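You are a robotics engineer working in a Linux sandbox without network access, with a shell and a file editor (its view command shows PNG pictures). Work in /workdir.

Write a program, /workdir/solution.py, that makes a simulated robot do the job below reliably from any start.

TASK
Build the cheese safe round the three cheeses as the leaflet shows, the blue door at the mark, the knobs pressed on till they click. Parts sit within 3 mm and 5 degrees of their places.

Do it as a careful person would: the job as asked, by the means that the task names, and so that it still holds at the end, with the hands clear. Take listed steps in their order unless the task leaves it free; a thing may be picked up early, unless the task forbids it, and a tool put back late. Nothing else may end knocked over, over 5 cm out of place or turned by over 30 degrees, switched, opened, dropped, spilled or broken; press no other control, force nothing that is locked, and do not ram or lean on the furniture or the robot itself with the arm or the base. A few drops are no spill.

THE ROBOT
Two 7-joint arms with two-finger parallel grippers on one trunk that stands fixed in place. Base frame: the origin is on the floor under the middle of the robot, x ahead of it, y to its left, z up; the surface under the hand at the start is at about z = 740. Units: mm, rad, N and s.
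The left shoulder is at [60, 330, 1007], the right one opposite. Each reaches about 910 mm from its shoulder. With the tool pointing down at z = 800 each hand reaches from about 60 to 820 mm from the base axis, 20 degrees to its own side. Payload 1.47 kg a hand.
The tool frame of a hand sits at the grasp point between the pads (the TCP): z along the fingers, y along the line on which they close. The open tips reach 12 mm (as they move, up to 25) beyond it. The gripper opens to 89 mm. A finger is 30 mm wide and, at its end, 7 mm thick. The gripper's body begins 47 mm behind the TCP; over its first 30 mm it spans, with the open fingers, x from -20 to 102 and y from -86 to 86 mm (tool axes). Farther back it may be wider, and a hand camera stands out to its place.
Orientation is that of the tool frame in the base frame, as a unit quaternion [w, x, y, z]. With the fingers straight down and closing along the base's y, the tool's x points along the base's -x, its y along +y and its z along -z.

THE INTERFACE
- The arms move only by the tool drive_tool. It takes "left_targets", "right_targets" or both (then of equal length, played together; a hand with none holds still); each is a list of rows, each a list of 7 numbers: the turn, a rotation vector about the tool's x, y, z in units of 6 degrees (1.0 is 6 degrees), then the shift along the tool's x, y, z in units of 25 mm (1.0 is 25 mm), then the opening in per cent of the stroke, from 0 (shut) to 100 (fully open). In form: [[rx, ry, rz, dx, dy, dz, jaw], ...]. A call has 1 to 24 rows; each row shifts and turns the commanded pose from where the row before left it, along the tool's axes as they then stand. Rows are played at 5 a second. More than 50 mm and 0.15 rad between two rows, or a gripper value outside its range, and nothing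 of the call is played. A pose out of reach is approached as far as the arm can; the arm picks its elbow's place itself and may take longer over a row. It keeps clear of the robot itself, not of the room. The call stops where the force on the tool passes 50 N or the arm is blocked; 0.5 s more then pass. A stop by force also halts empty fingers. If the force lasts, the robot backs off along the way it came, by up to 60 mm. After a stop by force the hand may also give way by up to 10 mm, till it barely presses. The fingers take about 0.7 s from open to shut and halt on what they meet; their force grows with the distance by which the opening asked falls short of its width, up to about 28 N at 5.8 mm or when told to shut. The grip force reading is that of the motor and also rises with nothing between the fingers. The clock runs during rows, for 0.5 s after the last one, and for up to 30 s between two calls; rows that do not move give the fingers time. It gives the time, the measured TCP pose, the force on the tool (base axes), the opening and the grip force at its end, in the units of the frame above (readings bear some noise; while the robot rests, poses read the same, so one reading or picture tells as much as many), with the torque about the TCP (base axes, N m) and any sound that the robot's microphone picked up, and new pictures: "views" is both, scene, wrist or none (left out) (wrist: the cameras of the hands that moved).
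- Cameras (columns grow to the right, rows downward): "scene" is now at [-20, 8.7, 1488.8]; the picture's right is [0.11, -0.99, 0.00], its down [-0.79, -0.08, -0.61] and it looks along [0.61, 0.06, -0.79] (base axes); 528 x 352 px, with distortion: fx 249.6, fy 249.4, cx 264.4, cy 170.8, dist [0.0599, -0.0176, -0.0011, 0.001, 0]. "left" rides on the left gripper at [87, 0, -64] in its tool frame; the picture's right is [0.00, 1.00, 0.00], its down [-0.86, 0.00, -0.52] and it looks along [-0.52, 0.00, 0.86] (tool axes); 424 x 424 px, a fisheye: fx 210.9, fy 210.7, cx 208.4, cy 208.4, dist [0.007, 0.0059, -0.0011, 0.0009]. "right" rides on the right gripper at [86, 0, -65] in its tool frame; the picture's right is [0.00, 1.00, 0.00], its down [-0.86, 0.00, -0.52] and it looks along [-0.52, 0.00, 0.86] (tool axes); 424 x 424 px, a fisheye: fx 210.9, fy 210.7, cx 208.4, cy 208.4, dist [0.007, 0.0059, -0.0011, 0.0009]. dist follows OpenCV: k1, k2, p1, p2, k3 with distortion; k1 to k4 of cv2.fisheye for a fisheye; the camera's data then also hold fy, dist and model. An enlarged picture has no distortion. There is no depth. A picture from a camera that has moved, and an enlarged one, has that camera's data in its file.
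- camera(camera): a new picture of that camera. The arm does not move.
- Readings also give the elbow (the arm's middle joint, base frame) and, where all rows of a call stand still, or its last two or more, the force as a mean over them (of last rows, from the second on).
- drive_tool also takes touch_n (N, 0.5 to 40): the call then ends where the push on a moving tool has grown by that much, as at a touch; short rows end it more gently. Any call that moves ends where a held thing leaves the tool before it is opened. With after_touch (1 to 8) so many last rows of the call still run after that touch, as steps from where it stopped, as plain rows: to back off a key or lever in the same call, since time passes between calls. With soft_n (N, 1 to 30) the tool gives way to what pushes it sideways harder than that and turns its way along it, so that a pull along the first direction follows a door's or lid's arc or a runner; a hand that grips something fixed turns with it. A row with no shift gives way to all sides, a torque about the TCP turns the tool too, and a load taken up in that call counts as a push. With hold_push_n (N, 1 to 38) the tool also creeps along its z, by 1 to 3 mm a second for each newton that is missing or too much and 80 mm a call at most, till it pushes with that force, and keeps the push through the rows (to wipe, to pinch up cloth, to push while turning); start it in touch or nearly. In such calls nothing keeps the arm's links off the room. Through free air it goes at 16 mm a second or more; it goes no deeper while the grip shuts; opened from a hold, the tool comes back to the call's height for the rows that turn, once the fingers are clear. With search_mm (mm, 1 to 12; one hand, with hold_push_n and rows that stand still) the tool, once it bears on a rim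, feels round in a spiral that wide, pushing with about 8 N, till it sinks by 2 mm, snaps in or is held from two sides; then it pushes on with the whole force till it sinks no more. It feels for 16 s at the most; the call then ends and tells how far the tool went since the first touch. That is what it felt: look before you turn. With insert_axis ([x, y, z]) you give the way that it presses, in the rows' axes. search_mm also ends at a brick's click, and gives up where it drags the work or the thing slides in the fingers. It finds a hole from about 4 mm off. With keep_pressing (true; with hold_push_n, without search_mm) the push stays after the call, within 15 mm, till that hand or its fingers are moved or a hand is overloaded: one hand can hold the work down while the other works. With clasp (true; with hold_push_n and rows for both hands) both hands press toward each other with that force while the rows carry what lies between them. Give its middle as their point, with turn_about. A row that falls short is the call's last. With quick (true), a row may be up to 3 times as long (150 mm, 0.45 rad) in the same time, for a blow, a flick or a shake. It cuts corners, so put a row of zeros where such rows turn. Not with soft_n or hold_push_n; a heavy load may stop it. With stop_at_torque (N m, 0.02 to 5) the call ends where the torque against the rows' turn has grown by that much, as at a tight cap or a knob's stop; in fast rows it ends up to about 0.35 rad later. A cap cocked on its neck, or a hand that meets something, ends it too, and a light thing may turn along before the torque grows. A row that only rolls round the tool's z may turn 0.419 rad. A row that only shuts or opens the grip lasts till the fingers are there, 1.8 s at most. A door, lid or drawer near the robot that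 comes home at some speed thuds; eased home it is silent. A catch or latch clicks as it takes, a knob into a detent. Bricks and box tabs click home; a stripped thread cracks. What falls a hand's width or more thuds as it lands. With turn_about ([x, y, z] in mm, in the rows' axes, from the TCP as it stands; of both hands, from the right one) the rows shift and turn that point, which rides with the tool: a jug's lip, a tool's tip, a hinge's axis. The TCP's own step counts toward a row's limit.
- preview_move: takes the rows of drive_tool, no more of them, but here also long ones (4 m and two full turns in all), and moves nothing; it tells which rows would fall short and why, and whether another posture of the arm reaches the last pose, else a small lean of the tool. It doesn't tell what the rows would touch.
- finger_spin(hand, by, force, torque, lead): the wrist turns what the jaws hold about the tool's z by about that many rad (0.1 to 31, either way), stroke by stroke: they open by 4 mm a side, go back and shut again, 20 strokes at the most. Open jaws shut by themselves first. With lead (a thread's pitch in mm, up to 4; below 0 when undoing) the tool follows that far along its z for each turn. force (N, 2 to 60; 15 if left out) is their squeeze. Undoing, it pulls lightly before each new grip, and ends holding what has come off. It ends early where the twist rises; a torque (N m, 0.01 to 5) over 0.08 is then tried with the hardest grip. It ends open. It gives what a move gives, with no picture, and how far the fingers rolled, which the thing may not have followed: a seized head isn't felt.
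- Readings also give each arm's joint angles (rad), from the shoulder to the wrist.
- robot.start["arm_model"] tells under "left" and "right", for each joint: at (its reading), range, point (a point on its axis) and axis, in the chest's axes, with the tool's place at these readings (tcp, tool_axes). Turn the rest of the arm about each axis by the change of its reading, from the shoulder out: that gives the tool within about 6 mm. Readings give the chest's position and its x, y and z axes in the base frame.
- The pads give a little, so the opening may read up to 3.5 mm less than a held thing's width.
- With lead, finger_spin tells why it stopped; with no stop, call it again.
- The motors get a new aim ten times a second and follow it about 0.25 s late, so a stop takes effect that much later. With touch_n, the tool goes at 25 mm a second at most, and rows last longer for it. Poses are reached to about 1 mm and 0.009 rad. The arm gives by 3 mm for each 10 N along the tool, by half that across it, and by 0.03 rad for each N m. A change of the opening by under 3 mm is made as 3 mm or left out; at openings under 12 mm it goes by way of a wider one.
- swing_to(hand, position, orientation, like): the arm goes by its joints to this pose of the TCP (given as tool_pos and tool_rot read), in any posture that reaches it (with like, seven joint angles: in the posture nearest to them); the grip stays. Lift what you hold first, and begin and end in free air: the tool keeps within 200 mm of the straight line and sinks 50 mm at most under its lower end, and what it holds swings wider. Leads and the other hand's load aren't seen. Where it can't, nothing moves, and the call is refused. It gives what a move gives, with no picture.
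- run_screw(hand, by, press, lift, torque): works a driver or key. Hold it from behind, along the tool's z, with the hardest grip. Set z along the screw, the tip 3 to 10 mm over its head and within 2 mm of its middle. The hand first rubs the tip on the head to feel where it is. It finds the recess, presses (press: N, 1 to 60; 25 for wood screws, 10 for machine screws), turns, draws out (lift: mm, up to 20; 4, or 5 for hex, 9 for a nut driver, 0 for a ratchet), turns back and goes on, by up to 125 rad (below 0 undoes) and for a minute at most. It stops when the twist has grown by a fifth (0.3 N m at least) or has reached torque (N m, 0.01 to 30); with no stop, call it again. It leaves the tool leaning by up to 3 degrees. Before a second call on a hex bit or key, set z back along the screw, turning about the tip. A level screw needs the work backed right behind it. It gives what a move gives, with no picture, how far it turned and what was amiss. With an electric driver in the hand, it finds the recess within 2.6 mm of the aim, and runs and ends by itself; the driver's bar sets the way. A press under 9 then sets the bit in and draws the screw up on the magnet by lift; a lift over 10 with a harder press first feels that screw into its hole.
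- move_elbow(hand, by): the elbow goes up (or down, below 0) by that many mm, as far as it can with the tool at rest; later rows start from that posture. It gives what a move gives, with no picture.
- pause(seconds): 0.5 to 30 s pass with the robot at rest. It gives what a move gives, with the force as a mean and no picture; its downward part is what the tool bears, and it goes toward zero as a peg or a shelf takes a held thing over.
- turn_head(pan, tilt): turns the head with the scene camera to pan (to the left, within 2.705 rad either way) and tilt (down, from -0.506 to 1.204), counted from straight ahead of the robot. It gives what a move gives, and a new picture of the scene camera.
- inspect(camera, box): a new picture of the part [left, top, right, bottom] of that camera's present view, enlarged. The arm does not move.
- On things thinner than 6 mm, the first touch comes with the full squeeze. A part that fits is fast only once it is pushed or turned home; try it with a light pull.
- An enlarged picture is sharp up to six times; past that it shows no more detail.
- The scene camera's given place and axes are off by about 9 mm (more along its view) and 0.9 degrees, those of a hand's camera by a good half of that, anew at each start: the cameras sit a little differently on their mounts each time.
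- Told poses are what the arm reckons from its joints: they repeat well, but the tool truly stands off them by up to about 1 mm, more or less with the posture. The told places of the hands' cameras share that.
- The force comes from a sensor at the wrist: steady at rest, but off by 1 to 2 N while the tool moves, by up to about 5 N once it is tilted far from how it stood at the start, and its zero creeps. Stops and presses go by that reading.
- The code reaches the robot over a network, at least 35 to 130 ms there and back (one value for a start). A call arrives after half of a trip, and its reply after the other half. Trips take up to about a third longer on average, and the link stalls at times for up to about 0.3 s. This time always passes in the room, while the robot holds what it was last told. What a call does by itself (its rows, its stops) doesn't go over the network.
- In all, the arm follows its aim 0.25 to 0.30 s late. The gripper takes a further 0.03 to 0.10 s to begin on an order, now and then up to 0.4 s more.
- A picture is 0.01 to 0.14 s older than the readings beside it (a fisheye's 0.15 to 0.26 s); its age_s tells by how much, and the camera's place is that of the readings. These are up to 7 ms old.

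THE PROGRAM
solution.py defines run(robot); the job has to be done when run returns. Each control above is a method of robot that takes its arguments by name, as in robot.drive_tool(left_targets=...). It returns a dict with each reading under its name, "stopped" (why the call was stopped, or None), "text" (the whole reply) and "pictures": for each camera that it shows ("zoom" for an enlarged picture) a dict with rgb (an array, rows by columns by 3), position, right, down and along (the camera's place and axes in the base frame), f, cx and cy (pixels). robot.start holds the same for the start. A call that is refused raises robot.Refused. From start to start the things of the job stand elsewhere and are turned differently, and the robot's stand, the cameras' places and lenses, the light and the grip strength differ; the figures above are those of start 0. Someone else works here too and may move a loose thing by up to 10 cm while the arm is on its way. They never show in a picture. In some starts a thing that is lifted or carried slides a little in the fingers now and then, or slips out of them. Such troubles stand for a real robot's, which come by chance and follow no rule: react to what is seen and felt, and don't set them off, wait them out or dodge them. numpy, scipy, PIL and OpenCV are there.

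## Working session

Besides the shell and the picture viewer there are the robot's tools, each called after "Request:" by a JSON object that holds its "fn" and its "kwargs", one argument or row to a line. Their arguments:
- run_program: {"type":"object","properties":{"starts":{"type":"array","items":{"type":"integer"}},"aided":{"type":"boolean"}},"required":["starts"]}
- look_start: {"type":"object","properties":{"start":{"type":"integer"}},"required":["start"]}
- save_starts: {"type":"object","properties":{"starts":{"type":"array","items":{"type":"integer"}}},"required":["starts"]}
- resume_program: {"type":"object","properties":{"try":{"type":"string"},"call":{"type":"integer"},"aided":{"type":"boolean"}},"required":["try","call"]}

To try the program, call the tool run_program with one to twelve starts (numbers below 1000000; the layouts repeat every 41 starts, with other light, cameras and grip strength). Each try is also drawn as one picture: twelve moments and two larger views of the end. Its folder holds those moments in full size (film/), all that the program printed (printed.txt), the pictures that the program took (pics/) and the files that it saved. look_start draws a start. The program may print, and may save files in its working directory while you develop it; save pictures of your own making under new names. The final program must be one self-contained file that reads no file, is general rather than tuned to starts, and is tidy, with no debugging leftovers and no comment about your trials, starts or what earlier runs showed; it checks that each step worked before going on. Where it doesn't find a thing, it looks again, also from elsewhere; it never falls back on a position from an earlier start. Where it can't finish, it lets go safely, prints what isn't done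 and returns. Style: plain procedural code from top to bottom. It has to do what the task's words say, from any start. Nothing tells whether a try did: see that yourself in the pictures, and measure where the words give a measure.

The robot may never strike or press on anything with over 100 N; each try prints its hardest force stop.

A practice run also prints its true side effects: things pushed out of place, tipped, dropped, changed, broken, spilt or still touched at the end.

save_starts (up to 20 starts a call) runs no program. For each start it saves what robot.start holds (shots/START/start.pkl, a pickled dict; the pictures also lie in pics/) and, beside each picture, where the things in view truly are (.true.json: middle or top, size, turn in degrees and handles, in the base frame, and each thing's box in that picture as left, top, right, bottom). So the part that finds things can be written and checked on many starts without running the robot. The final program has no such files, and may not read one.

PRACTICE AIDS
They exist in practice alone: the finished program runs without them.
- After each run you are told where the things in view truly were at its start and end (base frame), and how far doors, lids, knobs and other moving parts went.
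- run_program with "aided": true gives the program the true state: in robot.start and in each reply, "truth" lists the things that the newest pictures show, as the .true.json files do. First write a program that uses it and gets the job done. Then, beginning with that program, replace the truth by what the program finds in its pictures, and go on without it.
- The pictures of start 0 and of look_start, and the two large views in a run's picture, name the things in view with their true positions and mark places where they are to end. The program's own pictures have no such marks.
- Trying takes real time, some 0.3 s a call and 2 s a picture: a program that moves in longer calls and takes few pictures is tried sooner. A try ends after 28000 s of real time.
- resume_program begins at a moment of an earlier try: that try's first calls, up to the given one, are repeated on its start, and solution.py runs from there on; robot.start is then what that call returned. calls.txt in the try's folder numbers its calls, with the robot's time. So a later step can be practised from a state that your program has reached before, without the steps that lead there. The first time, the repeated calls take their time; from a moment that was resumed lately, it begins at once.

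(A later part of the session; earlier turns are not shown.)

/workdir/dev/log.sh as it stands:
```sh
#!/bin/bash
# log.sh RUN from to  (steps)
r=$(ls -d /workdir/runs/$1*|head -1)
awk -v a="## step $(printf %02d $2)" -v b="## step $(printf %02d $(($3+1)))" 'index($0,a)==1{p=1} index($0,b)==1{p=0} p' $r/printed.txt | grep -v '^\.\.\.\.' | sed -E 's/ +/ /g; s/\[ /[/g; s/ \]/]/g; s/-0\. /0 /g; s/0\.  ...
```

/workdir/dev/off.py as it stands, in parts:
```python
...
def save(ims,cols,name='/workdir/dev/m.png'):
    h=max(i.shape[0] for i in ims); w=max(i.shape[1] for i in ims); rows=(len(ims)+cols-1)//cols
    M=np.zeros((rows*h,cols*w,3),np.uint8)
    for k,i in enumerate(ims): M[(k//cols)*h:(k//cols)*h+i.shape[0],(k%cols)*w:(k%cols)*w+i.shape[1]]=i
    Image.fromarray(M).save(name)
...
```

```bash
cd /workdir; W=210 dev/log.sh 041_start48 22 22 | sed -n 1,40p | grep -n "roof\|hand#" | head; W=210 dev/log.sh 041_start48 20 21 | tail -12; tail -5 runs/041_start48/printed.txt | grep "^base" | cut -c1-1200;  W=210 dev/log.sh 041_start48 22 22 | grep -v "fit#" | sed -n 75,110p
```

```text
26: [989] hand#457 door slid [0.86 1.08 -0.39 0.1 -0.74 0.03] merit 0.96 truth-belief [0.67 0.33 -0.94]
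27: [991] fit#458 roof d[0.67 1.42 0.08 -0.01 0 0.17] share 0.92 at [539.89 68.73 900.08] -90.1
28: [991] fit#459 roof d[0.67 1.43 0.07 0 0 0.17] share 0.92 at [539.89 68.74 900.07] -90.1
29: [991] fit#460 roof d[0 0 0.08 -0.01 0 -0.] share 0.92 at [539.89 68.73 900.08] -90.1
30: [991] fit#461 roof d[-10.28 -8.76 0.04 0 0 0.13] share 0.99 at [529.76 68.73 900.04] -90.1
31: [991] fit#462 roof d[0 0.01 0.04 0 0 0.01] share 0.99 at [529.76 68.73 900.04] -90.1
33: [1000] hand#463 door slid [-0.34 0.01 0.17 -0.19 0.07 0.01] merit 0.96 truth-belief [0.63 1.09 -0.03]
36: [1008] hand#464 door slid [0.19 -0.19 -0.01 0.16 0.08 0.05] merit 0.70 truth-belief [-0.15 0.77 -0.62]
39: [1022] hand#465 door slid [-0.19 -0.02 -0.21 -0.15 0.04 -0.13] merit 0.72 truth-belief [0.54 0.32 -1.03]
 [966] fit#432 roof d[-0.01 -0.02 -0.06 0 0 -0.] share 0.52 at [543.65 69.36 899.94] -90.3
 [966] fit#433 roof d[9.51 -10.16 0.03 0 0 1.28] share 0.62 at [540.12 71.89 900.03] -88.6
 [966] fit#434 roof d[0.66 -1.27 0.06 -0.01 0 -1.17] share 0.68 at [538.87 71.2 900.06] -89.7
 [967] settle t=1281.2 ['right'] -> pos [454.4 152.9 950.7] F [0.1 0 -0.1] w 18.7 g 18.3 miss [-0.12 -0.18 -0.26] rot [0.2 -0.06 -0.1]
 [968] lower t=1283.0 ['right', 4.0] -> 2.06 pos [454.8 153.2 938.5] F [0.2 0.1 0.7] w 18.7 g 17.9 
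 [969] set_jaw t=1284.0 ['right', 42.0] -> pos [454.8 153.1 938.4] F [0 -0.2 -0.3] w 41.8 g 0.0 
== 20: call 970 t=1285.0 real 2063 q [0.6 0.57 0.42]
## step 21 g
 [972] set_jaw t=1287.0 ['right', 0.0] -> pos [453.8 152.4 966.7] F [0 0.1 -0.2] w 0.0 g 19.5 
 [973] drive_tool t=1289.6 stopped=stopped in row 10 (right hand): the force on the tool changed by as much as was asked; the commanded pose now lies on the row's line, as far along as ['heard: snap']
 [974] press t=1290.7 ['knob 4'] -> 
== 21: call 974 t=1290.7 real 2071 q [0.6 0.57 0.41]
base 526.8,68.6,-89.8 | post rack 552.7,412.5,-88.3 | panel rack 731.5,339.1,-98.1 | leaflet 867.0,81.0,-89.0 | cheese 3 558.3,68.7,0.2 | cheese 2 495.4,32.1,0.2 | cheese 1 495.2,104.9,75.2 | post 1 607.8,-11.2,90.3 | post 2 606.9,149.1,-179.4 | post 4 447.4,-11.9,-0.0 | post 3 446.0,148.5,-88.8 | panel 1 607.1,68.8,-89.9 | panel 2 527.2,-11.4,-0.1 | panel 3 526.9,148.8,0.0 | roof 527.3,68.8,-90.1 | knob 2 611.0,-15.2,0.2 | knob 1 610.5,152.8,-29.8 | knob 3 443.0,-15.6,-29.8 | knob 4 442.5,152.4,0.2 | door 794.8,332.4,-98.0
 [1224] hand#533 door slid [0.38 -0.18 0.02 0 0.04 -0.] merit 0.98 truth-belief [0.34 0.92 -0.82]
 [1229] settle t=1609.5 ['left'] -> pos [425.4 74. 1087.8] F [-0.2 0.3 -1.5] w 51.8 g 23.5 miss [-0.51 -0.03 -0.21] rot [0.19 0.24 -0.18]
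 [1234] dip t=1613.6 ['left', 5.0] -> True pos [425.3 74. 1082.5] F [-0.2 0.5 -1.4] w 51.8 g 23.8 
 [1240] settle t=1618.5 ['left'] -> pos [425.9 77. 1081.4] F [-0.1 -0.1 -1.2] w 51.8 g 23.5 miss [-0.47 -0.1 0.52] rot [0.19 -0.26 -0.18]
 [1245] dip t=1622.6 ['left', 5.0] -> True pos [425.9 77.1 1076.2] F [-0.1 0.2 -1.1] w 51.8 g 23.8 
 mouth [0.07 0 130 0 0 0.31] half 73.18
 [1247] settle t=1624.3 ['left'] -> pos [427.6 73.4 1077.7] F [-0.2 0.4 -1.2] w 51.8 g 23.8 miss [-0.58 -0.15 -0.12] rot [-0.4 0.28 0.1]
 [1252] dip t=1628.4 ['left', 5.0] -> True pos [427.5 73.5 1072.5] F [-0.1 0 -1.3] w 51.8 g 24.2 
 [1255] settle t=1630.9 ['left'] -> pos [425.5 77.2 1071.9] F [-0.1 0.2 -1.3] w 51.8 g 23.8 miss [-0.09 0.27 -0.09] rot [0.07 -0.34 0.08]
 [1260] dip t=1635.0 ['left', 5.0] -> True pos [425.7 77.3 1067.1] F [0.2 0.5 -1.2] w 51.8 g 24.0 
 [1263] lower t=1643.8 ['left', 12.0] -> -4.7 pos [424.9 68. 938.2] F [-0.3 0.2 -1.3] w 51.8 g 23.5 
!! [1263] t=1643.8 TROUBLE ('the door does not go down its grooves',) in slide_home < put_door < install < persist < persist < build
 [1266] hand#553 door slid [0.2 -0.17 0.18 -0.12 -0.04 -0.1] merit 0.91 truth-belief [-0.55 1.13 -0.77]
 [1268] settle t=1656.6 ['left'] -> pos [781.5 321.4 950.4] F [-0.4 0.3 -1.2] w 51.8 g 24.4 miss [-0.04 -0.16 -0.28] rot [-0.27 0.22 -0.01]
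 [1278] dip t=1664.8 ['left', 10.0] -> True pos [781.6 321.9 940.7] F [-0.2 0.3 -1.2] w 51.8 g 23.7 
 [1280] settle t=1666.4 ['left'] -> pos [780.7 321.5 939.7] F [-0.6 0.3 -1.2] w 51.8 g 23.0 miss [-0.41 -0.09 0.] rot [0.14 -0.29 0.01]
 [1290] dip t=1674.6 ['left', 10.0] -> True pos [780 321.6 929.9] F [0.2 0.2 -0.8] w 51.8 g 23.6 
 [1291] drive_tool t=1676.3 stopped=stopped in row 4 (left hand): the force on the tool changed by as much as was asked; the commanded pose now lies on the row's line, as far along as th []
 [1291] lower t=1676.3 ['left', 8.0] -> 4.96 pos [781.6 321.6 923.2] F [0.9 0.6 -0.1] w 51.8 g 24.4 
 [1292] set_jaw t=1677.3 ['left', 70.0] -> pos [780.6 320.7 923.2] F [-0.2 0.7 -0.9] w 69.8 g 0.1 
 [1302] follow base True [509.96 68.56] -> [539.96 68.56]
@@ found []
 [1302] grasp cost 20.7 left door at [794.78 332.37 746.05] tilt 19
 [1310] set_jaw t=1705.9 ['left', 0.0] -> pos [781.2 331.2 920.1] F [-0.3 0.7 0.9] w 51.8 g 23.6 
 [1315] hand#588 door slid [-0.04 0.27 -0.66 0.01 0.23 0.26] merit 0.94 truth-belief [0.65 0.69 -0.97]
 [1321] settle t=1722.8 ['left'] -> pos [444.1 75.2 1089.2] F [-0.1 0.6 -1.] w 51.8 g 23.5 miss [0.21 0.01 -0.45] rot [-0.48 0.08 -0.39]
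 [1327] hand#598 door slid [0.26 -0.08 0.08 -0.05 0.02 -0.11] merit 0.75 truth-belief [-0.42 0.69 -0.29]
 [1327] dip t=1727.1 ['left', 5.0] -> False pos [444. 74.8 1088.1] F [-0.2 0.3 -1.] w 51.8 g 23.5 
 [1328] settle t=1731.3 ['left'] -> pos [444.1 73.8 1089.] F [-0.3 0.4 -1.1] w 51.8 g 23.8 miss [-0.5 -0.14 -0.19] rot [0.03 0.03 0.28]
 [1334] hand#599 door slid [-0.38 -0.04 -0.04 0.03 0.1 0.09] merit 0.72 truth-belief [0.04 0.48 -0.36]
 [1334] dip t=1735.7 ['left', 5.0] -> False pos [444. 73.8 1087.2] F [0 0.4 -0.2] w 51.8 g 23.5 
 [1336] settle t=1740.5 ['left'] -> pos [441.9 75.6 1089.3] F [-0.1 -0.1 -1.1] w 51.8 g 24.0 miss [0.1 0.02 -0.02] rot [0.23 -0.37 0.14]
 [1341] hand#600 door slid [-0.04 0.2 0.24 0.02 -0.17 -0.05] merit 0.74 truth-belief [0.49 0.41 -0.77]
 [1341] dip t=1744.1 ['left', 5.0] -> False pos [441.6 75.8 1088.8] F [-0.1 0.3 -1.] w 51.8 g 23.7 
 [1343] settle t=1749.4 ['left'] -> pos [444.1 73.6 1088.8] F [-0.1 0.3 -0.8] w 51.8 g 23.8 miss [-0.1 0.06 -0.02] rot [0.05 0.3 -0.41]
 [1349] hand#601 door slid [0.26 -0.08 -0.22 -0.2 0.19 -0.04] merit 0.94 truth-belief [0.01 0.77 -0.3]
```

```bash
cd /workdir; cat > dev/t33.py <<'EOF'
import re,glob,numpy as np,collections
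S=collections.defaultdict(list)
for r in sorted(glob.glob('/workdir/runs/04[01]_*')):
    groups=collections.OrderedDict(); step=''
    for l in open(r+'/printed.txt'):
        if l.startswith('## step'): step=l[8:].strip()
        m=re.match(r"\s+\[(\d+)\] fit#(\d+) (base|roof|post rack|panel rack) d\[([^\]]+)\] share ([\d.]+) at \[([^\]]+)\]",l)
        if m: groups.setdefault((m[1],m[3],step),[]).append((int(m[2]),float(m[5]),np.array([float(x) for x in m[6].split()])[:2],np.array([float(x) for x in m[4].split()])))
    for (c,n,step),g in groups.items():
        if step.startswith('01') or len(g)%2==0 or len(g)>19: continue
        c_=[g[0]]+g[2::2]; best=max(c_,key=lambda x:x[1]-0.003*np.linalg.norm(x[2]-g[0][2])); d=np.linalg.norm(best[2]-g[0][2])
        S[n].append(g[0][1])
        if d>1.5 or g[0][1]<0.7: print(r[-11:],c,step,n,'fit',g[0][0],'stay',g[0][1],'best',best[1],'d',d.round(1))
for n,v in S.items(): print(n,len(v),np.percentile(v,[0,2,10,25,50]))
EOF
python dev/t33.py
```

```text
040_start41 189 06 install post base fit 150 stay 0.43 best 1.0 d 12.1
040_start41 192 06 install post base fit 159 stay 0.45 best 1.0 d 4.9
040_start41 195 06 install post base fit 168 stay 0.47 best 1.0 d 2.3
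040_start41 198 06 install post base fit 177 stay 0.6 best 1.0 d 4.5
040_start45 95 02 place_base base fit 123 stay 0.44 best 1.0 d 8.6
040_start45 98 02 place_base base fit 132 stay 0.43 best 1.0 d 10.7
040_start45 101 02 place_base base fit 141 stay 0.38 best 1.0 d 8.2
040_start45 104 02 place_base base fit 150 stay 0.44 best 1.0 d 11.8
040_start45 287 10 install panel panel rack fit 272 stay 0.65 best 0.95 d 2.2
040_start46 191 06 install post base fit 99 stay 0.36 best 1.0 d 14.8
040_start46 194 06 install post base fit 108 stay 0.37 best 1.0 d 11.7
040_start46 200 06 install post base fit 126 stay 0.48 best 1.0 d 6.5
040_start46 416 13 install_roof base fit 244 stay 0.85 best 1.0 d 1.6
040_start46 511 13 install_roof base fit 365 stay 0.84 best 0.96 d 2.2
040_start48 160 06 install post base fit 102 stay 0.32 best 0.99 d 11.4
040_start48 163 06 install post base fit 111 stay 0.38 best 1.0 d 13.6
040_start48 166 06 install post base fit 120 stay 0.32 best 1.0 d 10.7
040_start48 169 06 install post base fit 129 stay 0.4 best 1.0 d 14.3
040_start50 99 02 place_base base fit 116 stay 0.05 best 1.0 d 5.7
040_start51 91 04 install cheese base fit 86 stay 0.63 best 0.63 d 0.0
040_start51 121 06 install post base fit 110 stay 0.36 best 1.0 d 13.4
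040_start51 124 06 install post base fit 119 stay 0.56 best 1.0 d 2.3
040_start51 127 06 install post base fit 128 stay 0.26 best 1.0 d 10.9
040_start51 130 06 install post base fit 137 stay 0.37 best 1.0 d 11.9
040_start56 168 06 install post base fit 134 stay 0.41 best 1.0 d 10.2
040_start56 171 06 install post base fit 143 stay 0.4 best 1.0 d 13.8
040_start56 174 06 install post base fit 152 stay 0.42 best 1.0 d 11.6
040_start56 177 06 install post base fit 161 stay 0.4 best 1.0 d 14.7
040_start56 547 16 install knob roof fit 568 stay 0.7 best 0.76 d 4.3
040_start56 597 18 install knob roof fit 594 stay 0.56 best 0.97 d 4.8
040_start58 147 06 install post base fit 84 stay 0.37 best 1.0 d 14.5
040_start58 150 06 install post base fit 93 stay 0.39 best 1.0 d 13.6
040_start58 153 06 install post base fit 102 stay 0.39 best 1.0 d 13.4
040_start58 156 06 install post base fit 111 stay 0.4 best 1.0 d 8.7
040_start60 136 06 install post base fit 98 stay 0.31 best 1.0 d 18.0
040_start60 139 06 install post base fit 107 stay 0.31 best 1.0 d 16.7
040_start60 142 06 install post base fit 116 stay 0.26 best 1.0 d 15.8
040_start60 145 06 install post base fit 125 stay 0.34 best 1.0 d 19.3
040_start60 449 14 install knob roof fit 350 stay 0.89 best 0.94 d 2.3
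041_start42 163 07 install post base fit 113 stay 0.38 best 0.94 d 13.2
041_start42 166 07 install post base fit 122 stay 0.45 best 0.92 d 13.1
041_start42 169 07 install post base fit 131 stay 0.37 best 0.92 d 14.8
041_start42 172 07 install post base fit 140 stay 0.37 best 0.96 d 9.9
041_start43 227 06 install post base fit 167 stay 0.27 best 1.0 d 20.8
041_start43 230 06 install post base fit 176 stay 0.29 best 1.0 d 14.5
041_start43 233 06 install post base fit 185 stay 0.3 best 1.0 d 20.2
041_start43 236 06 install post base fit 194 stay 0.29 best 1.0 d 7.3
041_start43 512 13 install_roof roof fit 340 stay 0.46 best 1.0 d 9.2
041_start44 129 06 install post base fit 96 stay 0.36 best 1.0 d 13.3
041_start44 132 06 install post base fit 105 stay 0.59 best 1.0 d 4.9
041_start44 135 06 install post base fit 114 stay 0.59 best 1.0 d 1.7
041_start44 138 06 install post base fit 123 stay 0.3 best 1.0 d 20.2
041_start46 73 02 place_base base fit 61 stay 0.04 best 0.14 d 5.9
041_start46 259 07 install post base fit 249 stay 0.39 best 0.99 d 13.4
041_start46 262 07 install post base fit 258 stay 0.34 best 1.0 d 16.8
041_start46 265 07 install post base fit 267 stay 0.38 best 0.99 d 16.3
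041_start46 268 07 install post base fit 276 stay 0.3 best 1.0 d 12.9
041_start48 149 06 install post base fit 98 stay 0.3 best 0.99 d 10.9
041_start48 152 06 install post base fit 107 stay 0.38 best 1.0 d 13.6
041_start48 155 06 install post base fit 116 stay 0.32 best 1.0 d 10.8
041_start48 158 06 install post base fit 125 stay 0.41 best 1.0 d 14.2
041_start48 811 12 install panel panel rack fit 320 stay 0.7 best 0.97 d 4.6
041_start48 815 12 install panel panel rack fit 323 stay 0.67 best 0.93 d 5.3
041_start48 991 22 install door roof fit 458 stay 0.92 best 0.99 d 10.1
041_start48 1051 22 install door roof fit 470 stay 0.47 best 0.99 d 8.3
041_start48 1146 22 install door roof fit 480 stay 0.48 best 1.0 d 17.3
041_start48 1161 22 install door roof fit 508 stay 0.53 best 0.96 d 5.6
041_start48 1226 22 install door roof fit 534 stay 0.49 best 0.94 d 5.1
041_start48 1317 22 install door roof fit 589 stay 0.89 best 1.0 d 12.4
041_start48 1375 22 install door roof fit 605 stay 0.55 best 0.98 d 9.3
041_start48 1466 22 install door roof fit 631 stay 0.42 best 1.0 d 22.0
041_start48 1481 22 install door roof fit 663 stay 0.49 best 0.94 d 6.4
041_start48 1521 22 install door roof fit 683 stay 0.73 best 0.88 d 7.8
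041_start48 1617 22 install door roof fit 738 stay 0.92 best 1.0 d 9.1
041_start50 85 02 place_base base fit 112 stay 0.05 best 1.0 d 8.4
041_start50 121 02 place_base base fit 176 stay 0.3 best 1.0 d 13.9
041_start50 124 02 place_base base fit 185 stay 0.27 best 1.0 d 8.2
041_start50 127 02 place_base base fit 194 stay 0.31 best 1.0 d 7.1
041_start50 130 02 place_base base fit 203 stay 0.42 best 1.0 d 12.4
041_start51 68 03 install cheese base fit 94 stay 0.55 best 0.57 d 0.4
041_start51 139 06 install post base fit 127 stay 0.4 best 1.0 d 12.3
041_start51 142 06 install post base fit 136 stay 0.51 best 1.0 d 2.8
041_start51 145 06 install post base fit 145 stay 0.26 best 1.0 d 11.2
041_start51 148 06 install post base fit 154 stay 0.33 best 1.0 d 11.4
041_start53 75 02 place_base base fit 93 stay 0.37 best 1.0 d 15.6
041_start53 78 02 place_base base fit 102 stay 0.4 best 1.0 d 13.8
041_start53 81 02 place_base base fit 111 stay 0.28 best 1.0 d 17.4
041_start53 84 02 place_base base fit 120 stay 0.32 best 1.0 d 10.6
041_start56 194 06 install post base fit 241 stay 0.59 best 1.0 d 4.6
041_start56 197 06 install post base fit 250 stay 0.4 best 1.0 d 13.3
041_start56 200 06 install post base fit 259 stay 0.4 best 1.0 d 11.9
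041_start56 203 06 install post base fit 268 stay 0.45 best 1.0 d 12.9
base 401 [0.04 0.28 0.39 0.97 1.  ]
post rack 192 [0.84   0.9064 0.95   0.97   0.99  ]
panel rack 159 [0.65   0.7348 0.89   0.94   0.98  ]
roof 166 [0.42  0.483 0.765 0.91  0.96 ]
```

```bash
cd /workdir; python - <<'EOF'
from PIL import Image
fs=['041_start48/fit458','041_start48/fit462','040_start56/fit568','040_start56/fit594','041_start51/fit094','041_start46/fit061']
M=Image.new('RGB',(1500,1000))
for i,f in enumerate(fs):
    im=Image.open(f'runs/{f}.jpg'); im.thumbnail((500,500)); M.paste(im,(i%3*500,i//3*500))
M.save('dev/m.png')
EOF
```

```text
(no output)
```

View /workdir/dev/m.png

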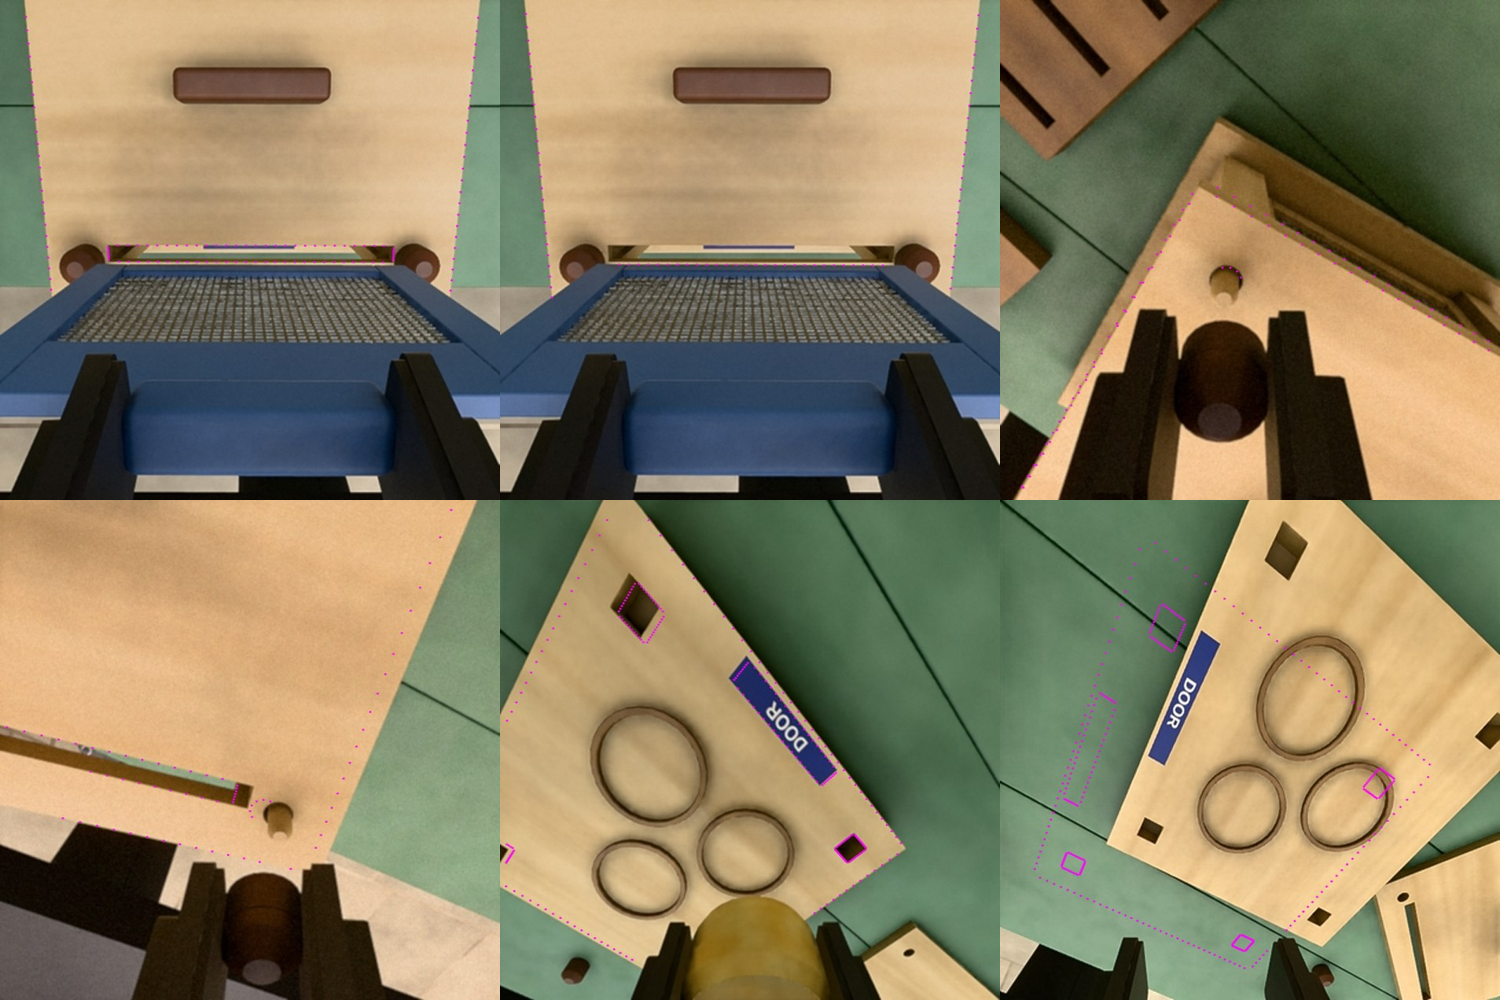

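```bash
cd /workdir; grep -n "adjust\|fit#.* base \|^## \|set_jaw\|lower" runs/041_start51/printed.txt | sed -E 's/ +/ /g' | awk -F: '$1>95' | sed -n 1,50p | cut -c1-190; grep adjust runs/041_start51/printed.txt | sed -E 's/ +/ /g'
```

```text
96:## step 02 place_base
100: [27] set_jaw t=61.2 ['right', 17.0] -> pos [337.2 80.9 766.2] F [0.2 0. 0.1] w 18.8 g 17.7 
101: [31] set_jaw t=68.7 ['right', 42.0] -> pos [335.7 84.1 765.8] F [0. 0. 0.] w 42.0 g 0.1 
104: [38] set_jaw t=79.6 ['right', 17.0] -> pos [373.7 174.1 766.5] F [0. 0.1 0.1] w 18.8 g 18.0 
105: [44] set_jaw t=100.4 ['right', 42.0] -> pos [ 672.1 -238.1 766.4] F [0.3 0.1 0.1] w 42.0 g 0.1 
108: [51] set_jaw t=112.1 ['right', 17.0] -> pos [441.8 -45.5 767.9] F [ 0.6 -0.1 0. ] w 18.8 g 18.0 
109: [55] set_jaw t=124.0 ['right', 42.0] -> pos [ 671.2 -311.9 767.2] F [ 0.3 -0.2 -0.1] w 42.4 g 0.2 
112:## step 03 install cheese
115: [62] set_jaw t=134.5 ['right', 0.0] -> pos [ 440.3 -381.7 767.4] F [ 0.1 -0.2 0. ] w 49.2 g 22.2 
117: [68] fit#94 base d[ 0.4 0.41 0.26 -0.01 0.01 0.24] share 0.55 at [511.47 93.39 740.26] 88.1
118: [68] fit#95 base d[ 4.11 0.46 0.08 -0.01 -0.01 0.25] share 0.53 at [511.56 97.1 740.08] 88.1
119: [68] fit#96 base d[ 0.01 0. 0.09 -0.01 -0.01 -0.01] share 0.52 at [511.55 97.11 740.09] 88.1
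120: [68] fit#97 base d[7.8 1.74 0.1 0. 0. 2.77] share 0.33 at [510.41 89.83 740.1 ] 90.6
121: [68] fit#98 base d[ 3.45 -1.05 0.18 -0.01 0.01 -2.51] share 0.52 at [511.43 93.29 740.18] 88.1
122: [68] fit#99 base d[-6.96 0.04 0.13 -0. -0.02 0.24] share 0.57 at [511.56 97.02 740.13] 88.1
123: [68] fit#100 base d[ 0.01 -0. 0.13 -0. -0.01 -0. ] share 0.57 at [511.56 97.03 740.13] 88.1
124: [68] fit#101 base d[-1.29 -8.38 0.24 -0.01 0.01 1.82] share 0.40 at [509.18 91.38 740.24] 89.7
125: [68] fit#102 base d[ 2.01 -2.27 0.24 -0.01 0.01 -1.58] share 0.54 at [511.46 93.38 740.24] 88.1
126: [68] fit#103 base d[ 8.87 -7.36 -0.05 -0.01 0.02 2.24] share 0.37 at [508.55 90.56 739.95] 90.1
127: [68] fit#104 base d[ 2.65 -2.88 0.08 -0.01 0.01 -1.99] share 0.52 at [511.43 93.22 740.08] 88.1
128: [68] fit#105 base d[-2.6 -6.74 0.08 -0. -0.01 -2.77] share 0.33 at [507.49 101.13 740.08] 85.1
129: [68] fit#106 base d[-0.04 -0.02 0.11 -0.01 -0. 0.01] share 0.33 at [507.51 101.09 740.11] 85.1
130: [68] fit#107 base d[ 3.55 7.67 0.13 0. 0. -2.37] share 0.32 at [515.32 96.82 740.13] 85.5
131: [68] fit#108 base d[-3.42 3.35 0.23 -0.01 0.01 2.41] share 0.57 at [511.71 93.68 740.23] 87.9
132: [68] fit#109 base d[ 8.32 7.54 0.08 0. -0.01 3.26] share 0.21 at [515.64 90.57 740.08] 91.1
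133: [68] fit#110 base d[-0.89 0.53 0.18 -0. -0. -0.38] share 0.24 at [515.13 89.67 740.18] 90.7
134: [68] fit#111 base d[-7.47 7.32 0.13 -0. 0. -2.34] share 0.30 at [515.26 96.79 740.13] 85.5
135: [68] fit#112 base d[-3.41 3.3 0.21 -0.01 0.01 2.38] share 0.56 at [511.7 93.64 740.21] 87.9
137: [70] lower t=146.3 ['right', 4.0] -> 3.92 pos [542.7 57.6 800.8] F [0.3 0.1 0. ] w 49.2 g 22.5 
140: [77] lower t=153.2 ['right', 4.0] -> 3.92 pos [543.1 57.6 800.8] F [0. 0. 0.2] w 49.2 g 22.7 
143: [83] lower t=158.6 ['right', 4.0] -> 8.28 pos [545.8 57.3 805.1] F [0.3 0. 0.1] w 49.2 g 22.6 
146: [88] lower t=163.3 ['right', 4.0] -> 3.85 pos [541.2 60.7 800.7] F [ 0.3 -0.1 0.1] w 49.2 g 22.5 
149: [94] lower t=169.0 ['right', 4.0] -> 3.48 pos [541. 56.3 800.7] F [0.4 2.1 0.1] w 49.2 g 23.1 
150: [95] set_jaw t=170.0 ['right', 68.0] -> pos [540.9 54.3 800.5] F [ 0. 0. -0.2] w 68.0 g 0.0 
152:## step 04 install cheese
155: [106] set_jaw t=192.6 ['right', 0.0] -> pos [ 308.8 -221.8 768.8] F [ 0.1 -0.3 0. ] w 49.2 g 22.5 
157: [112] fit#119 base d[-0.21 -0.19 0.59 -0.06 0.03 0.04] share 1.00 at [511.89 93.45 740.59] 87.9
158: [112] fit#120 base d[-0.21 -0.19 0.59 -0.06 0.03 0.04] share 1.00 at [511.89 93.46 740.59] 87.9
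159: [112] fit#121 base d[-0. -0. 0.59 -0.06 0.03 0. ] share 1.00 at [511.89 93.46 740.59] 87.9
161: [115] lower t=204.7 ['right', 4.0] -> 0.26 pos [545.5 129.6 798.2] F [0.2 0.2 0.1] w 49.2 g 22.5 
162: [116] set_jaw t=205.7 ['right', 68.0] -> pos [545.5 129.5 798.1] F [ 0. 0. -0.2] w 68.4 g 0.0 
164:## step 05 install cheese
167: [123] set_jaw t=217.9 ['right', 0.0] -> pos [ 328.8 -385.5 768.3] F [ 0. 0.3 -0.2] w 48.8 g 23.0 
169: [129] fit#124 base d[-0.06 -0.24 0.6 -0.06 0.03 0.01] share 1.00 at [512.13 93.38 740.6 ] 87.9
170: [129] fit#125 base d[-0.06 -0.23 0.6 -0.06 0.03 0.01] share 1.00 at [512.13 93.38 740.6 ] 87.9
171: [129] fit#126 base d[-0. -0. 0.6 -0.06 0.03 0. ] share 1.00 at [512.13 93.38 740.6 ] 87.9
173: [131] lower t=229.9 ['right', 4.0] -> 0.46 pos [480.3 96.1 798. ] F [ 0.3 0.4 -0.1] w 48.8 g 22.4 
174: [132] set_jaw t=231.0 ['right', 68.0] -> pos [480.3 96.1 797.9] F [ 0.1 0.3 -0.3] w 68.0 g 0.0 
176:## step 06 install post
178: [139] fit#127 base d[ 3.88 -6.31 3.92 -0.38 -0.29 -0.12] share 0.40 at [520.35 97.81 722.63] 87.9
 [21] adjust t=36.9 ['right', 0.0] -> True pos [523.6 86.4 985.3] F [ 0.2 -0.2 -0.2] w 88.7 g 0.0 [-2.97 1.09 2.97 -0.28 0.15 0.18] [511.86 92.98] 87.84
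 [21] adjust t=36.9 ['scene', 1.0] -> True [-2.55 -2.44 2.02 -1.2 0.14 0.87] [511.86 92.98] 87.84
 [21] adjust t=36.9 ['scene', 1.0] -> True [-2.58 -2.49 2. -1.21 0.15 0.86] [511.86 92.98] 87.84
 [148] adjust t=261.1 ['left', 0.0] -> True pos [503.6 98.1 984.8] F [-0.1 -0.2 0.4] w 42.0 g 0.1 [ 0.52 2.99 1.22 -0.37 0.52 0.26] [510.82 94.74] 87.93
```

```bash
cd /workdir && wc -l src/* && cat src/a_head.py src/b_kit.py
```

```text
  155 src/a_head.py
  140 src/b_kit.py
  236 src/c_vision.py
  204 src/d_motion.py
  375 src/e_find.py
  211 src/f_plan.py
  391 src/g_steps.py
  149 src/z_run.py
 1861 total
"""Build the cheese safe: base, cheeses, posts, gauze panels, roof, knobs, door.

Lengths are in mm and angles in degrees; poses are 4 x 4 matrices in the base frame of the robot.
"""
import itertools

import cv2
import numpy as np
from scipy.optimize import least_squares
from scipy.spatial.transform import Rotation
from scipy.stats import theilslopes

TABLE = 740.0
TOP = (240, 930, -660, 630)   # the part of the table that is searched: x and y, from and to
TURNS = np.arange(-180, 180, 4)
SHOULDER = {"left": np.array([60.0, 330.0, 1007.0]), "right": np.array([60.0, -330.0, 1007.0])}
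UPPER_ARM, FOREARM, WRIST_OFFSET, HAND_LENGTH = 297.7, 351.2, 76.0, 246.7
STROKE = 88.9
SLIDING_ROOM = 15.0           # kept free under a carried thing, in case it slides in the fingers

link = {}     # the robot, its newest readings and the cameras' lenses
jaw = {}      # commanded opening of each hand
mount = {}    # measured error of each camera's place, as a twist
things = {}   # name -> pose of everything on the table
seat = {}     # name -> the rack or base that a thing stands in
load = {}     # hand -> name of the thing it holds, and its pose in the tool's axes
fallen = set()   # what has slipped out of the fingers and has not been taken up again
refuted = []  # places where a close look has found nothing
fitted = []   # the parts that have been put in and checked


class Trouble(Exception):
    """A step did not work."""


# ---------------------------------------------------------------- geometry

def twist(values):
    """Pose from a shift and a rotation vector."""
    pose = np.eye(4)
    pose[:3, 3] = values[:3]
    pose[:3, :3] = cv2.Rodrigues(np.radians(np.array(values[3:], float)))[0]
    return pose


def untwist(pose):
    return np.r_[pose[:3, 3], np.degrees(Rotation.from_matrix(pose[:3, :3]).as_rotvec())]


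def frame(x=0.0, y=0.0, z=0.0, yaw=0.0):
    return twist([x, y, z, 0, 0, yaw])


def pitch(angle):
    return twist([0, 0, 0, 0, angle, 0])


def inv(pose):
    return np.linalg.inv(pose)


def apply(pose, points):
    return np.asarray(points, float) @ pose[:3, :3].T + pose[:3, 3]


def yaw_of(pose):
    return np.degrees(np.arctan2(pose[..., 1, 0], pose[..., 0, 0]))


def wrap(angle):
    return (angle + 180.0) % 360.0 - 180.0


def raised(pose, height):
    return frame(z=height) @ pose


def upright(pose, z):
    return frame(pose[0, 3], pose[1, 3], z, yaw_of(pose))


def apart(one, other):
    return float(np.linalg.norm(one[:2, 3] - other[:2, 3]))


def between(start, end, share):
    return start @ twist(untwist(inv(start) @ end) * share)


def ramp(value, zero, one):
    return np.clip((value - zero) / (one - zero), 0.0, 1.0)


def grip(x=0.0, y=0.0, z=0.0, yaw=0.0, tilt=0.0):
    """Tool pointing down with its camera on the side `yaw`; a positive tilt lifts the camera."""
    return frame(x, y, z, yaw) @ pitch(-tilt) @ np.diag([1.0, -1.0, -1.0, 1.0])


def box(x0, x1, y0, y1, z0, z1):
    return np.array([[x0, y0, z0], [x1, y1, z1]], float)


def polygon(corners, z):
    points = [(x, y, z) for x, y in corners]
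    return list(zip(points, points[1:] + points[:1]))


def rectangle(x, y, half_x, half_y, z):
    return polygon([(x + half_x * a, y + half_y * b) for a, b in ((-1, -1), (1, -1), (1, 1), (-1, 1))], z)


def prism(corners, z0, z1):
    return polygon(corners, z0) + polygon(corners, z1) + [((x, y, z0), (x, y, z1)) for x, y in corners]


def cuboid(solid):
    (x0, y0, z0), (x1, y1, z1) = solid
    return prism([(x0, y0), (x1, y0), (x1, y1), (x0, y1)], z0, z1)


def hole(edges):
    return [(end, start) for start, end in edges]


def circle(x, y, radius, z, count=16):
    turns = np.arange(count) * 2 * np.pi / count
    return np.c_[x + radius * np.cos(turns), y + radius * np.sin(turns), np.full(count, float(z))]


def hoop(x, y, radius, z, count=16):
    return polygon(circle(x, y, radius, z, count)[:, :2], z)


def lattice(xs, ys, zs):
    return np.array(list(itertools.product(xs, ys, zs)), float)


def skin(solids, gap):
    """Points spread over the faces of boxes."""
    points = []
    for solid in solids:
        grid = lattice(*[np.linspace(a, b, int(np.ceil((b - a) / gap)) + 1) for a, b in solid.T])
        points.append(grid[((grid == solid[0]) | (grid == solid[1])).any(1)])
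    return np.vstack(points)


def distance_to(points, solids):
    """Signed distance of each point from the nearest of the (pose, box) solids."""
    nearest = np.full(np.shape(points)[:-1], 1000.0)
    for pose, solid in solids:
        out = np.abs((points - pose[:3, 3]) @ pose[:3, :3] - solid.mean(0)) - (solid[1] - solid[0]) / 2
        nearest = np.minimum(nearest, np.linalg.norm(np.maximum(out, 0), axis=-1) + np.minimum(out.max(-1), 0))
    return nearest


# ---------------------------------------------------------------- the kit
# Each shape has its origin under its middle (a post: at its shoulder). The door side is -y.

BASE_TOP, POST_TOP, PIN_TOP, TENON = 30.0, 130.0, 151.0, 16.0
HALF_PANEL, PANEL_TOP, DOOR_FRAME, DOOR_TOP, HALF_BLOCK = 72.4, 128.0, 147.0, 166.0, 26.0
ROOF_TOP, HANDLE_TOP, CHEESE_TOP, KNOB_TOP = 10.0, 34.0, 36.0, 21.0
CHEESES, POSTS, PANELS, KNOBS = (["%s %d" % (kind, index + 1) for index in range(count)]
                                 for kind, count in (("cheese", 3), ("post", 4), ("panel", 3), ("knob", 4)))
RINGS = [(0.0, 31.5), (-36.4, -31.5), (36.4, -31.5)]
CORNERS = [(-80, -80, 0), (80, -80, 90), (80, 80, 180), (-80, 80, -90)]
PIN = (-4.0, -4.0)
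POST_OUTLINE = [(-12, -12), (12, -12), (12, -3.6), (7, -3.6), (7, 3.6), (12, 3.6), (12, 12),
                (3.6, 12), (3.6, 7), (-3.6, 7), (-3.6, 12), (-12, 12)]
SLOTS = (-63, -21, 21, 63)
RACKED = {"post rack": {name: frame(x, 0, 24) for name, x in zip(POSTS, (-90, -30, 30, 90))},
          "panel rack": {name: frame(0, y, 6) for name, y in zip(PANELS + ["door"], SLOTS)}}

SOLIDS = {
    "base": [box(-105, 105, -105, 105, 0, BASE_TOP)],
    "cheese": [box(-25, 25, -10, 10, 0, CHEESE_TOP), box(-10, 10, -25, 25, 0, CHEESE_TOP),
               box(-19, 19, -19, 19, 0, CHEESE_TOP)],
    "post": [box(-12, 12, -12, 12, 0, POST_TOP), box(-8, 0, -8, 0, POST_TOP, PIN_TOP), box(-7, 7, -7, 7, -TENON, 0)],
    "panel": [box(-HALF_PANEL, HALF_PANEL, -3, 3, 0, PANEL_TOP)],
    "door": [box(-HALF_PANEL, HALF_PANEL, -3, 3, 0, DOOR_FRAME),
             box(-HALF_BLOCK, HALF_BLOCK, -7, 7, DOOR_FRAME, DOOR_TOP)],
    "roof": [box(-105, 105, -105, 105, 0, ROOF_TOP), box(-35, 35, -7, 7, ROOF_TOP, HANDLE_TOP)],
    "knob": [box(-9, 9, -9, 9, 0, KNOB_TOP)],
    "post rack": [box(-120, 120, -30, 30, 0, 24)],
    "panel rack": [box(-85.9, 85.9, -79.8, 79.8, 0, 28)],
    "leaflet": [box(-215, 215, 0, 130, 0, 100), box(-215, 215, 20, 130, 100, 200), box(-215, 215, 40, 130, 200, 310)],
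}

EDGES = {
    "base": rectangle(0, 0, 105, 105, BASE_TOP) + hole(rectangle(0, -96.3, 34.9, 5.8, BASE_TOP))
    + hole([edge for x, y, _ in CORNERS for edge in rectangle(x, y, 7.4, 7.4, BASE_TOP)]),
    "post": [apply(frame(yaw=turn), edge) for turn in (0, 90, 180, 270)
             for edge in polygon([(12, 3.6), (12, 12), (3.6, 12)], POST_TOP)[:2]],
    "post rack": cuboid(SOLIDS["post rack"][0]),
    "panel rack": cuboid(SOLIDS["panel rack"][0]) + [edge for y in SLOTS for edge in rectangle(0, y, 74, 3.5, 28)],
    "panel": rectangle(0, 0, HALF_PANEL, 3, PANEL_TOP),
    "door": rectangle(0, 0, HALF_PANEL, 3, DOOR_FRAME) + cuboid(SOLIDS["door"][0])[8:],
    "roof": rectangle(0, 0, 105, 105, ROOF_TOP) + rectangle(0, 0, 105, 105, 0) + hole(rectangle(0, -80, 73.6, 4.3, ROOF_TOP))
    + hole([edge for x, y, _ in CORNERS for edge in hoop(1.05 * x, 1.05 * y, 4.6, ROOF_TOP, 12)]),
}

GROOVE = polygon([(12, -3.6), (7, -3.6), (7, 3.6), (12, 3.6)], POST_TOP)[:3]
HELD_EDGES = {"post": prism(POST_OUTLINE, 0, POST_TOP), "panel": cuboid(SOLIDS["panel"][0]),
              "door": cuboid(SOLIDS["door"][0])}
LIT = ("base", "post", "panel", "roof")
ROUND = {"cheese": [(22, 0), (25, 6), (25, 30), (22, 36)],
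         "knob": [(4.3, 0), (8.9, 0), (9.4, 0.5), (9.4, 15.7), (4, 21)]}
RESTS = {"cheese": [(0, 0), (0, 5), (7, 0), (90, 0)],   # lean and lift; a cheese may rest on the wall of a ring
         "knob": [(0, 0), (90, 0), (135, 0), (180, 0)]}

SPAN = np.linspace(-95, 95, 7)
PATCHES = {
    "base": [("wood", 1.0, np.vstack([lattice([-97, 97], SPAN, [BASE_TOP]), lattice([-50, 50], [-97, 97], [BASE_TOP])])),
             ("wood", -0.5, np.vstack([lattice([-125, 125], SPAN, [15]), lattice(SPAN, [-125, 125], [15])])),
             ("blue", 0.6, lattice([-29, -24, 24, 29], [-97], [BASE_TOP])),
             ("dark", 0.6, lattice([-82, -78, 78, 82], [-82, -78, 78, 82], [BASE_TOP])),
             ("dark", 0.4, np.vstack([circle(x, y, 29, BASE_TOP + 3, 8) for x, y in RINGS]))],
    "roof": [("wood", 1.0, np.vstack([lattice(SPAN, [-97, -60, 60, 97], [ROOF_TOP]),
                                      lattice([-97, 97], [-30, 0, 30], [ROOF_TOP])])),
             ("wood", -0.5, np.vstack([lattice([-115, 115], SPAN, [ROOF_TOP]), lattice(SPAN, [-120, 120], [ROOF_TOP])])),
             ("dark", 0.7, lattice([-28, -14, 0, 14, 28], [0], [16, 28])),
             ("wood", -0.5, lattice(np.linspace(-65, 65, 7), [-80], [ROOF_TOP]))],
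    "cheese": [("warm", 0.7, np.vstack([circle(0, 0, 22, 4, 8), circle(0, 0, 22, 33, 8)])),
               ("wood", 0.5, circle(0, 0, 15, 36, 8)), ("yellow", 0.3, circle(0, 0, 20, 8, 8)),
               ("warm", -1.8, circle(0, 0, 46, 18))],
    "knob": [("dark", 1.0, np.vstack([circle(0, 0, 6, 3, 6), circle(0, 0, 6, 16, 6)])),
             ("dark", -1.5, circle(0, 0, 23, 10)), ("covered", -0.5, circle(0, 0, 23, 10))],
    "post": [("wood", 1.0, lattice([-7, 7], [-7, 7], [30, 80, 128]))],
    "panel": [("wood", 1.0, np.vstack([lattice(np.linspace(-68, 68, 7), [0], [124]), lattice([-67, 67], [0], [60, 90])]))],
    "door": [("blue", 1.0, np.vstack([lattice(np.linspace(-68, 68, 7), [0], [140]), lattice([-18, 0, 18], [0], [160])]))],
    "post rack": [("dark", 1.0, lattice(np.linspace(-116, 116, 9), [-27, 27], [2, 24])),
                  ("dark", -0.5, np.vstack([lattice([-60, 0, 60], [-38, 38], [0, 24]), lattice([-128, 128], [0], [0, 24])]))],
    "panel rack": [("dark", 1.0, skin([box(-82, 82, -75, 75, 28, 28)], 42)),
                   ("dark", -0.5, lattice([-102, 102], [-60, 0, 60], [12]))],
    "leaflet": [("white", 1.0, lattice(np.linspace(-200, 200, 11), [8], [12])),
                ("white", 0.5, lattice([-200, 0, 200], [30], [100])),
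                ("white", -1.0, np.vstack([lattice(np.linspace(-200, 200, 9), [-12], [0]),
                                           lattice([-222, 222], [8], [12])]))],
}
ON_WOOD = {"cheese": [("yellow", 1.0, np.vstack([circle(0, 0, 18, 6, 8), circle(0, 0, 18, 18, 8)])),
                      ("yellow", -1.0, circle(0, 0, 46, 18))],
           "knob": PATCHES["knob"][:2]}
LEAST_SCORE = {"base": 0.55, "roof": 0.6, "post rack": 0.5, "panel rack": 0.45, "leaflet": 0.5, "cheese": 0.66, "knob": 0.5}
LARGE = ["base", "roof", "post rack", "panel rack", "leaflet"]


def kind_of(name):
    return name.rstrip(" 0123456789")


def lean_of(pose):
    return np.degrees(np.arccos(np.clip(pose[2, 2], -1, 1)))


def resting(kind, lean):
    """Pose of a cheese or knob that rests over the origin with its top leant toward +x."""
    pose = pitch(lean) @ frame(z=-ROUND[kind][-1][1] / 2)
    return raised(pose, -apply(pose, [(radius, 0, z) for radius, z in ROUND[kind]])[:, 2].min())


def lying(name):
    return lean_of(things[name]) > 45


def footing(name):
    """The upright pose under the middle of a thing, also if it has toppled."""
    return things[name] @ inv(resting(kind_of(name), lean_of(things[name]))) if lying(name) else things[name]


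def solids_of(names):
    return [(things[name], solid) for name in names for solid in SOLIDS[kind_of(name)]]


def all_but(*names):
    return solids_of([name for name in things if name not in names])


def finger_reach(opening):
    """How far the finger tips stand beyond the tool point."""
    return np.sqrt(55.0 ** 2 - (opening / 2 - 8.6) ** 2) - 30.0


def hand_solids(opening):
    half, tip = opening / 2, finger_reach(opening)
    solids = [box(-30, 30, -53, 53, -150, -49), box(-52, -30, -20, 20, -120, -70), box(-45, 45, -45, 45, -280, -140)]
    for y0, y1, z0, z1, x in ((half, half + 7, tip - 10, tip, 15), (half, half + 11, tip - 46, tip - 10, 15),
                              (half / 2 + 3, half + 22, tip - 56, tip - 46, 14),
                              (half / 2 + 3, half + 38, tip - 64, tip - 56, 10),
                              (half / 2 + 3, 60 + 0.31 * opening, tip - 90, tip - 64, 10)):
        solids += [box(-x, x, y0, y1, z0, z1), box(-x, x, -y1, -y0, z0, z1)]
    return solids


CAMERA_SOLIDS = [box(72, 103, -12, 12, -90, -50), box(30, 75, -6, 6, -125, -80)]
```

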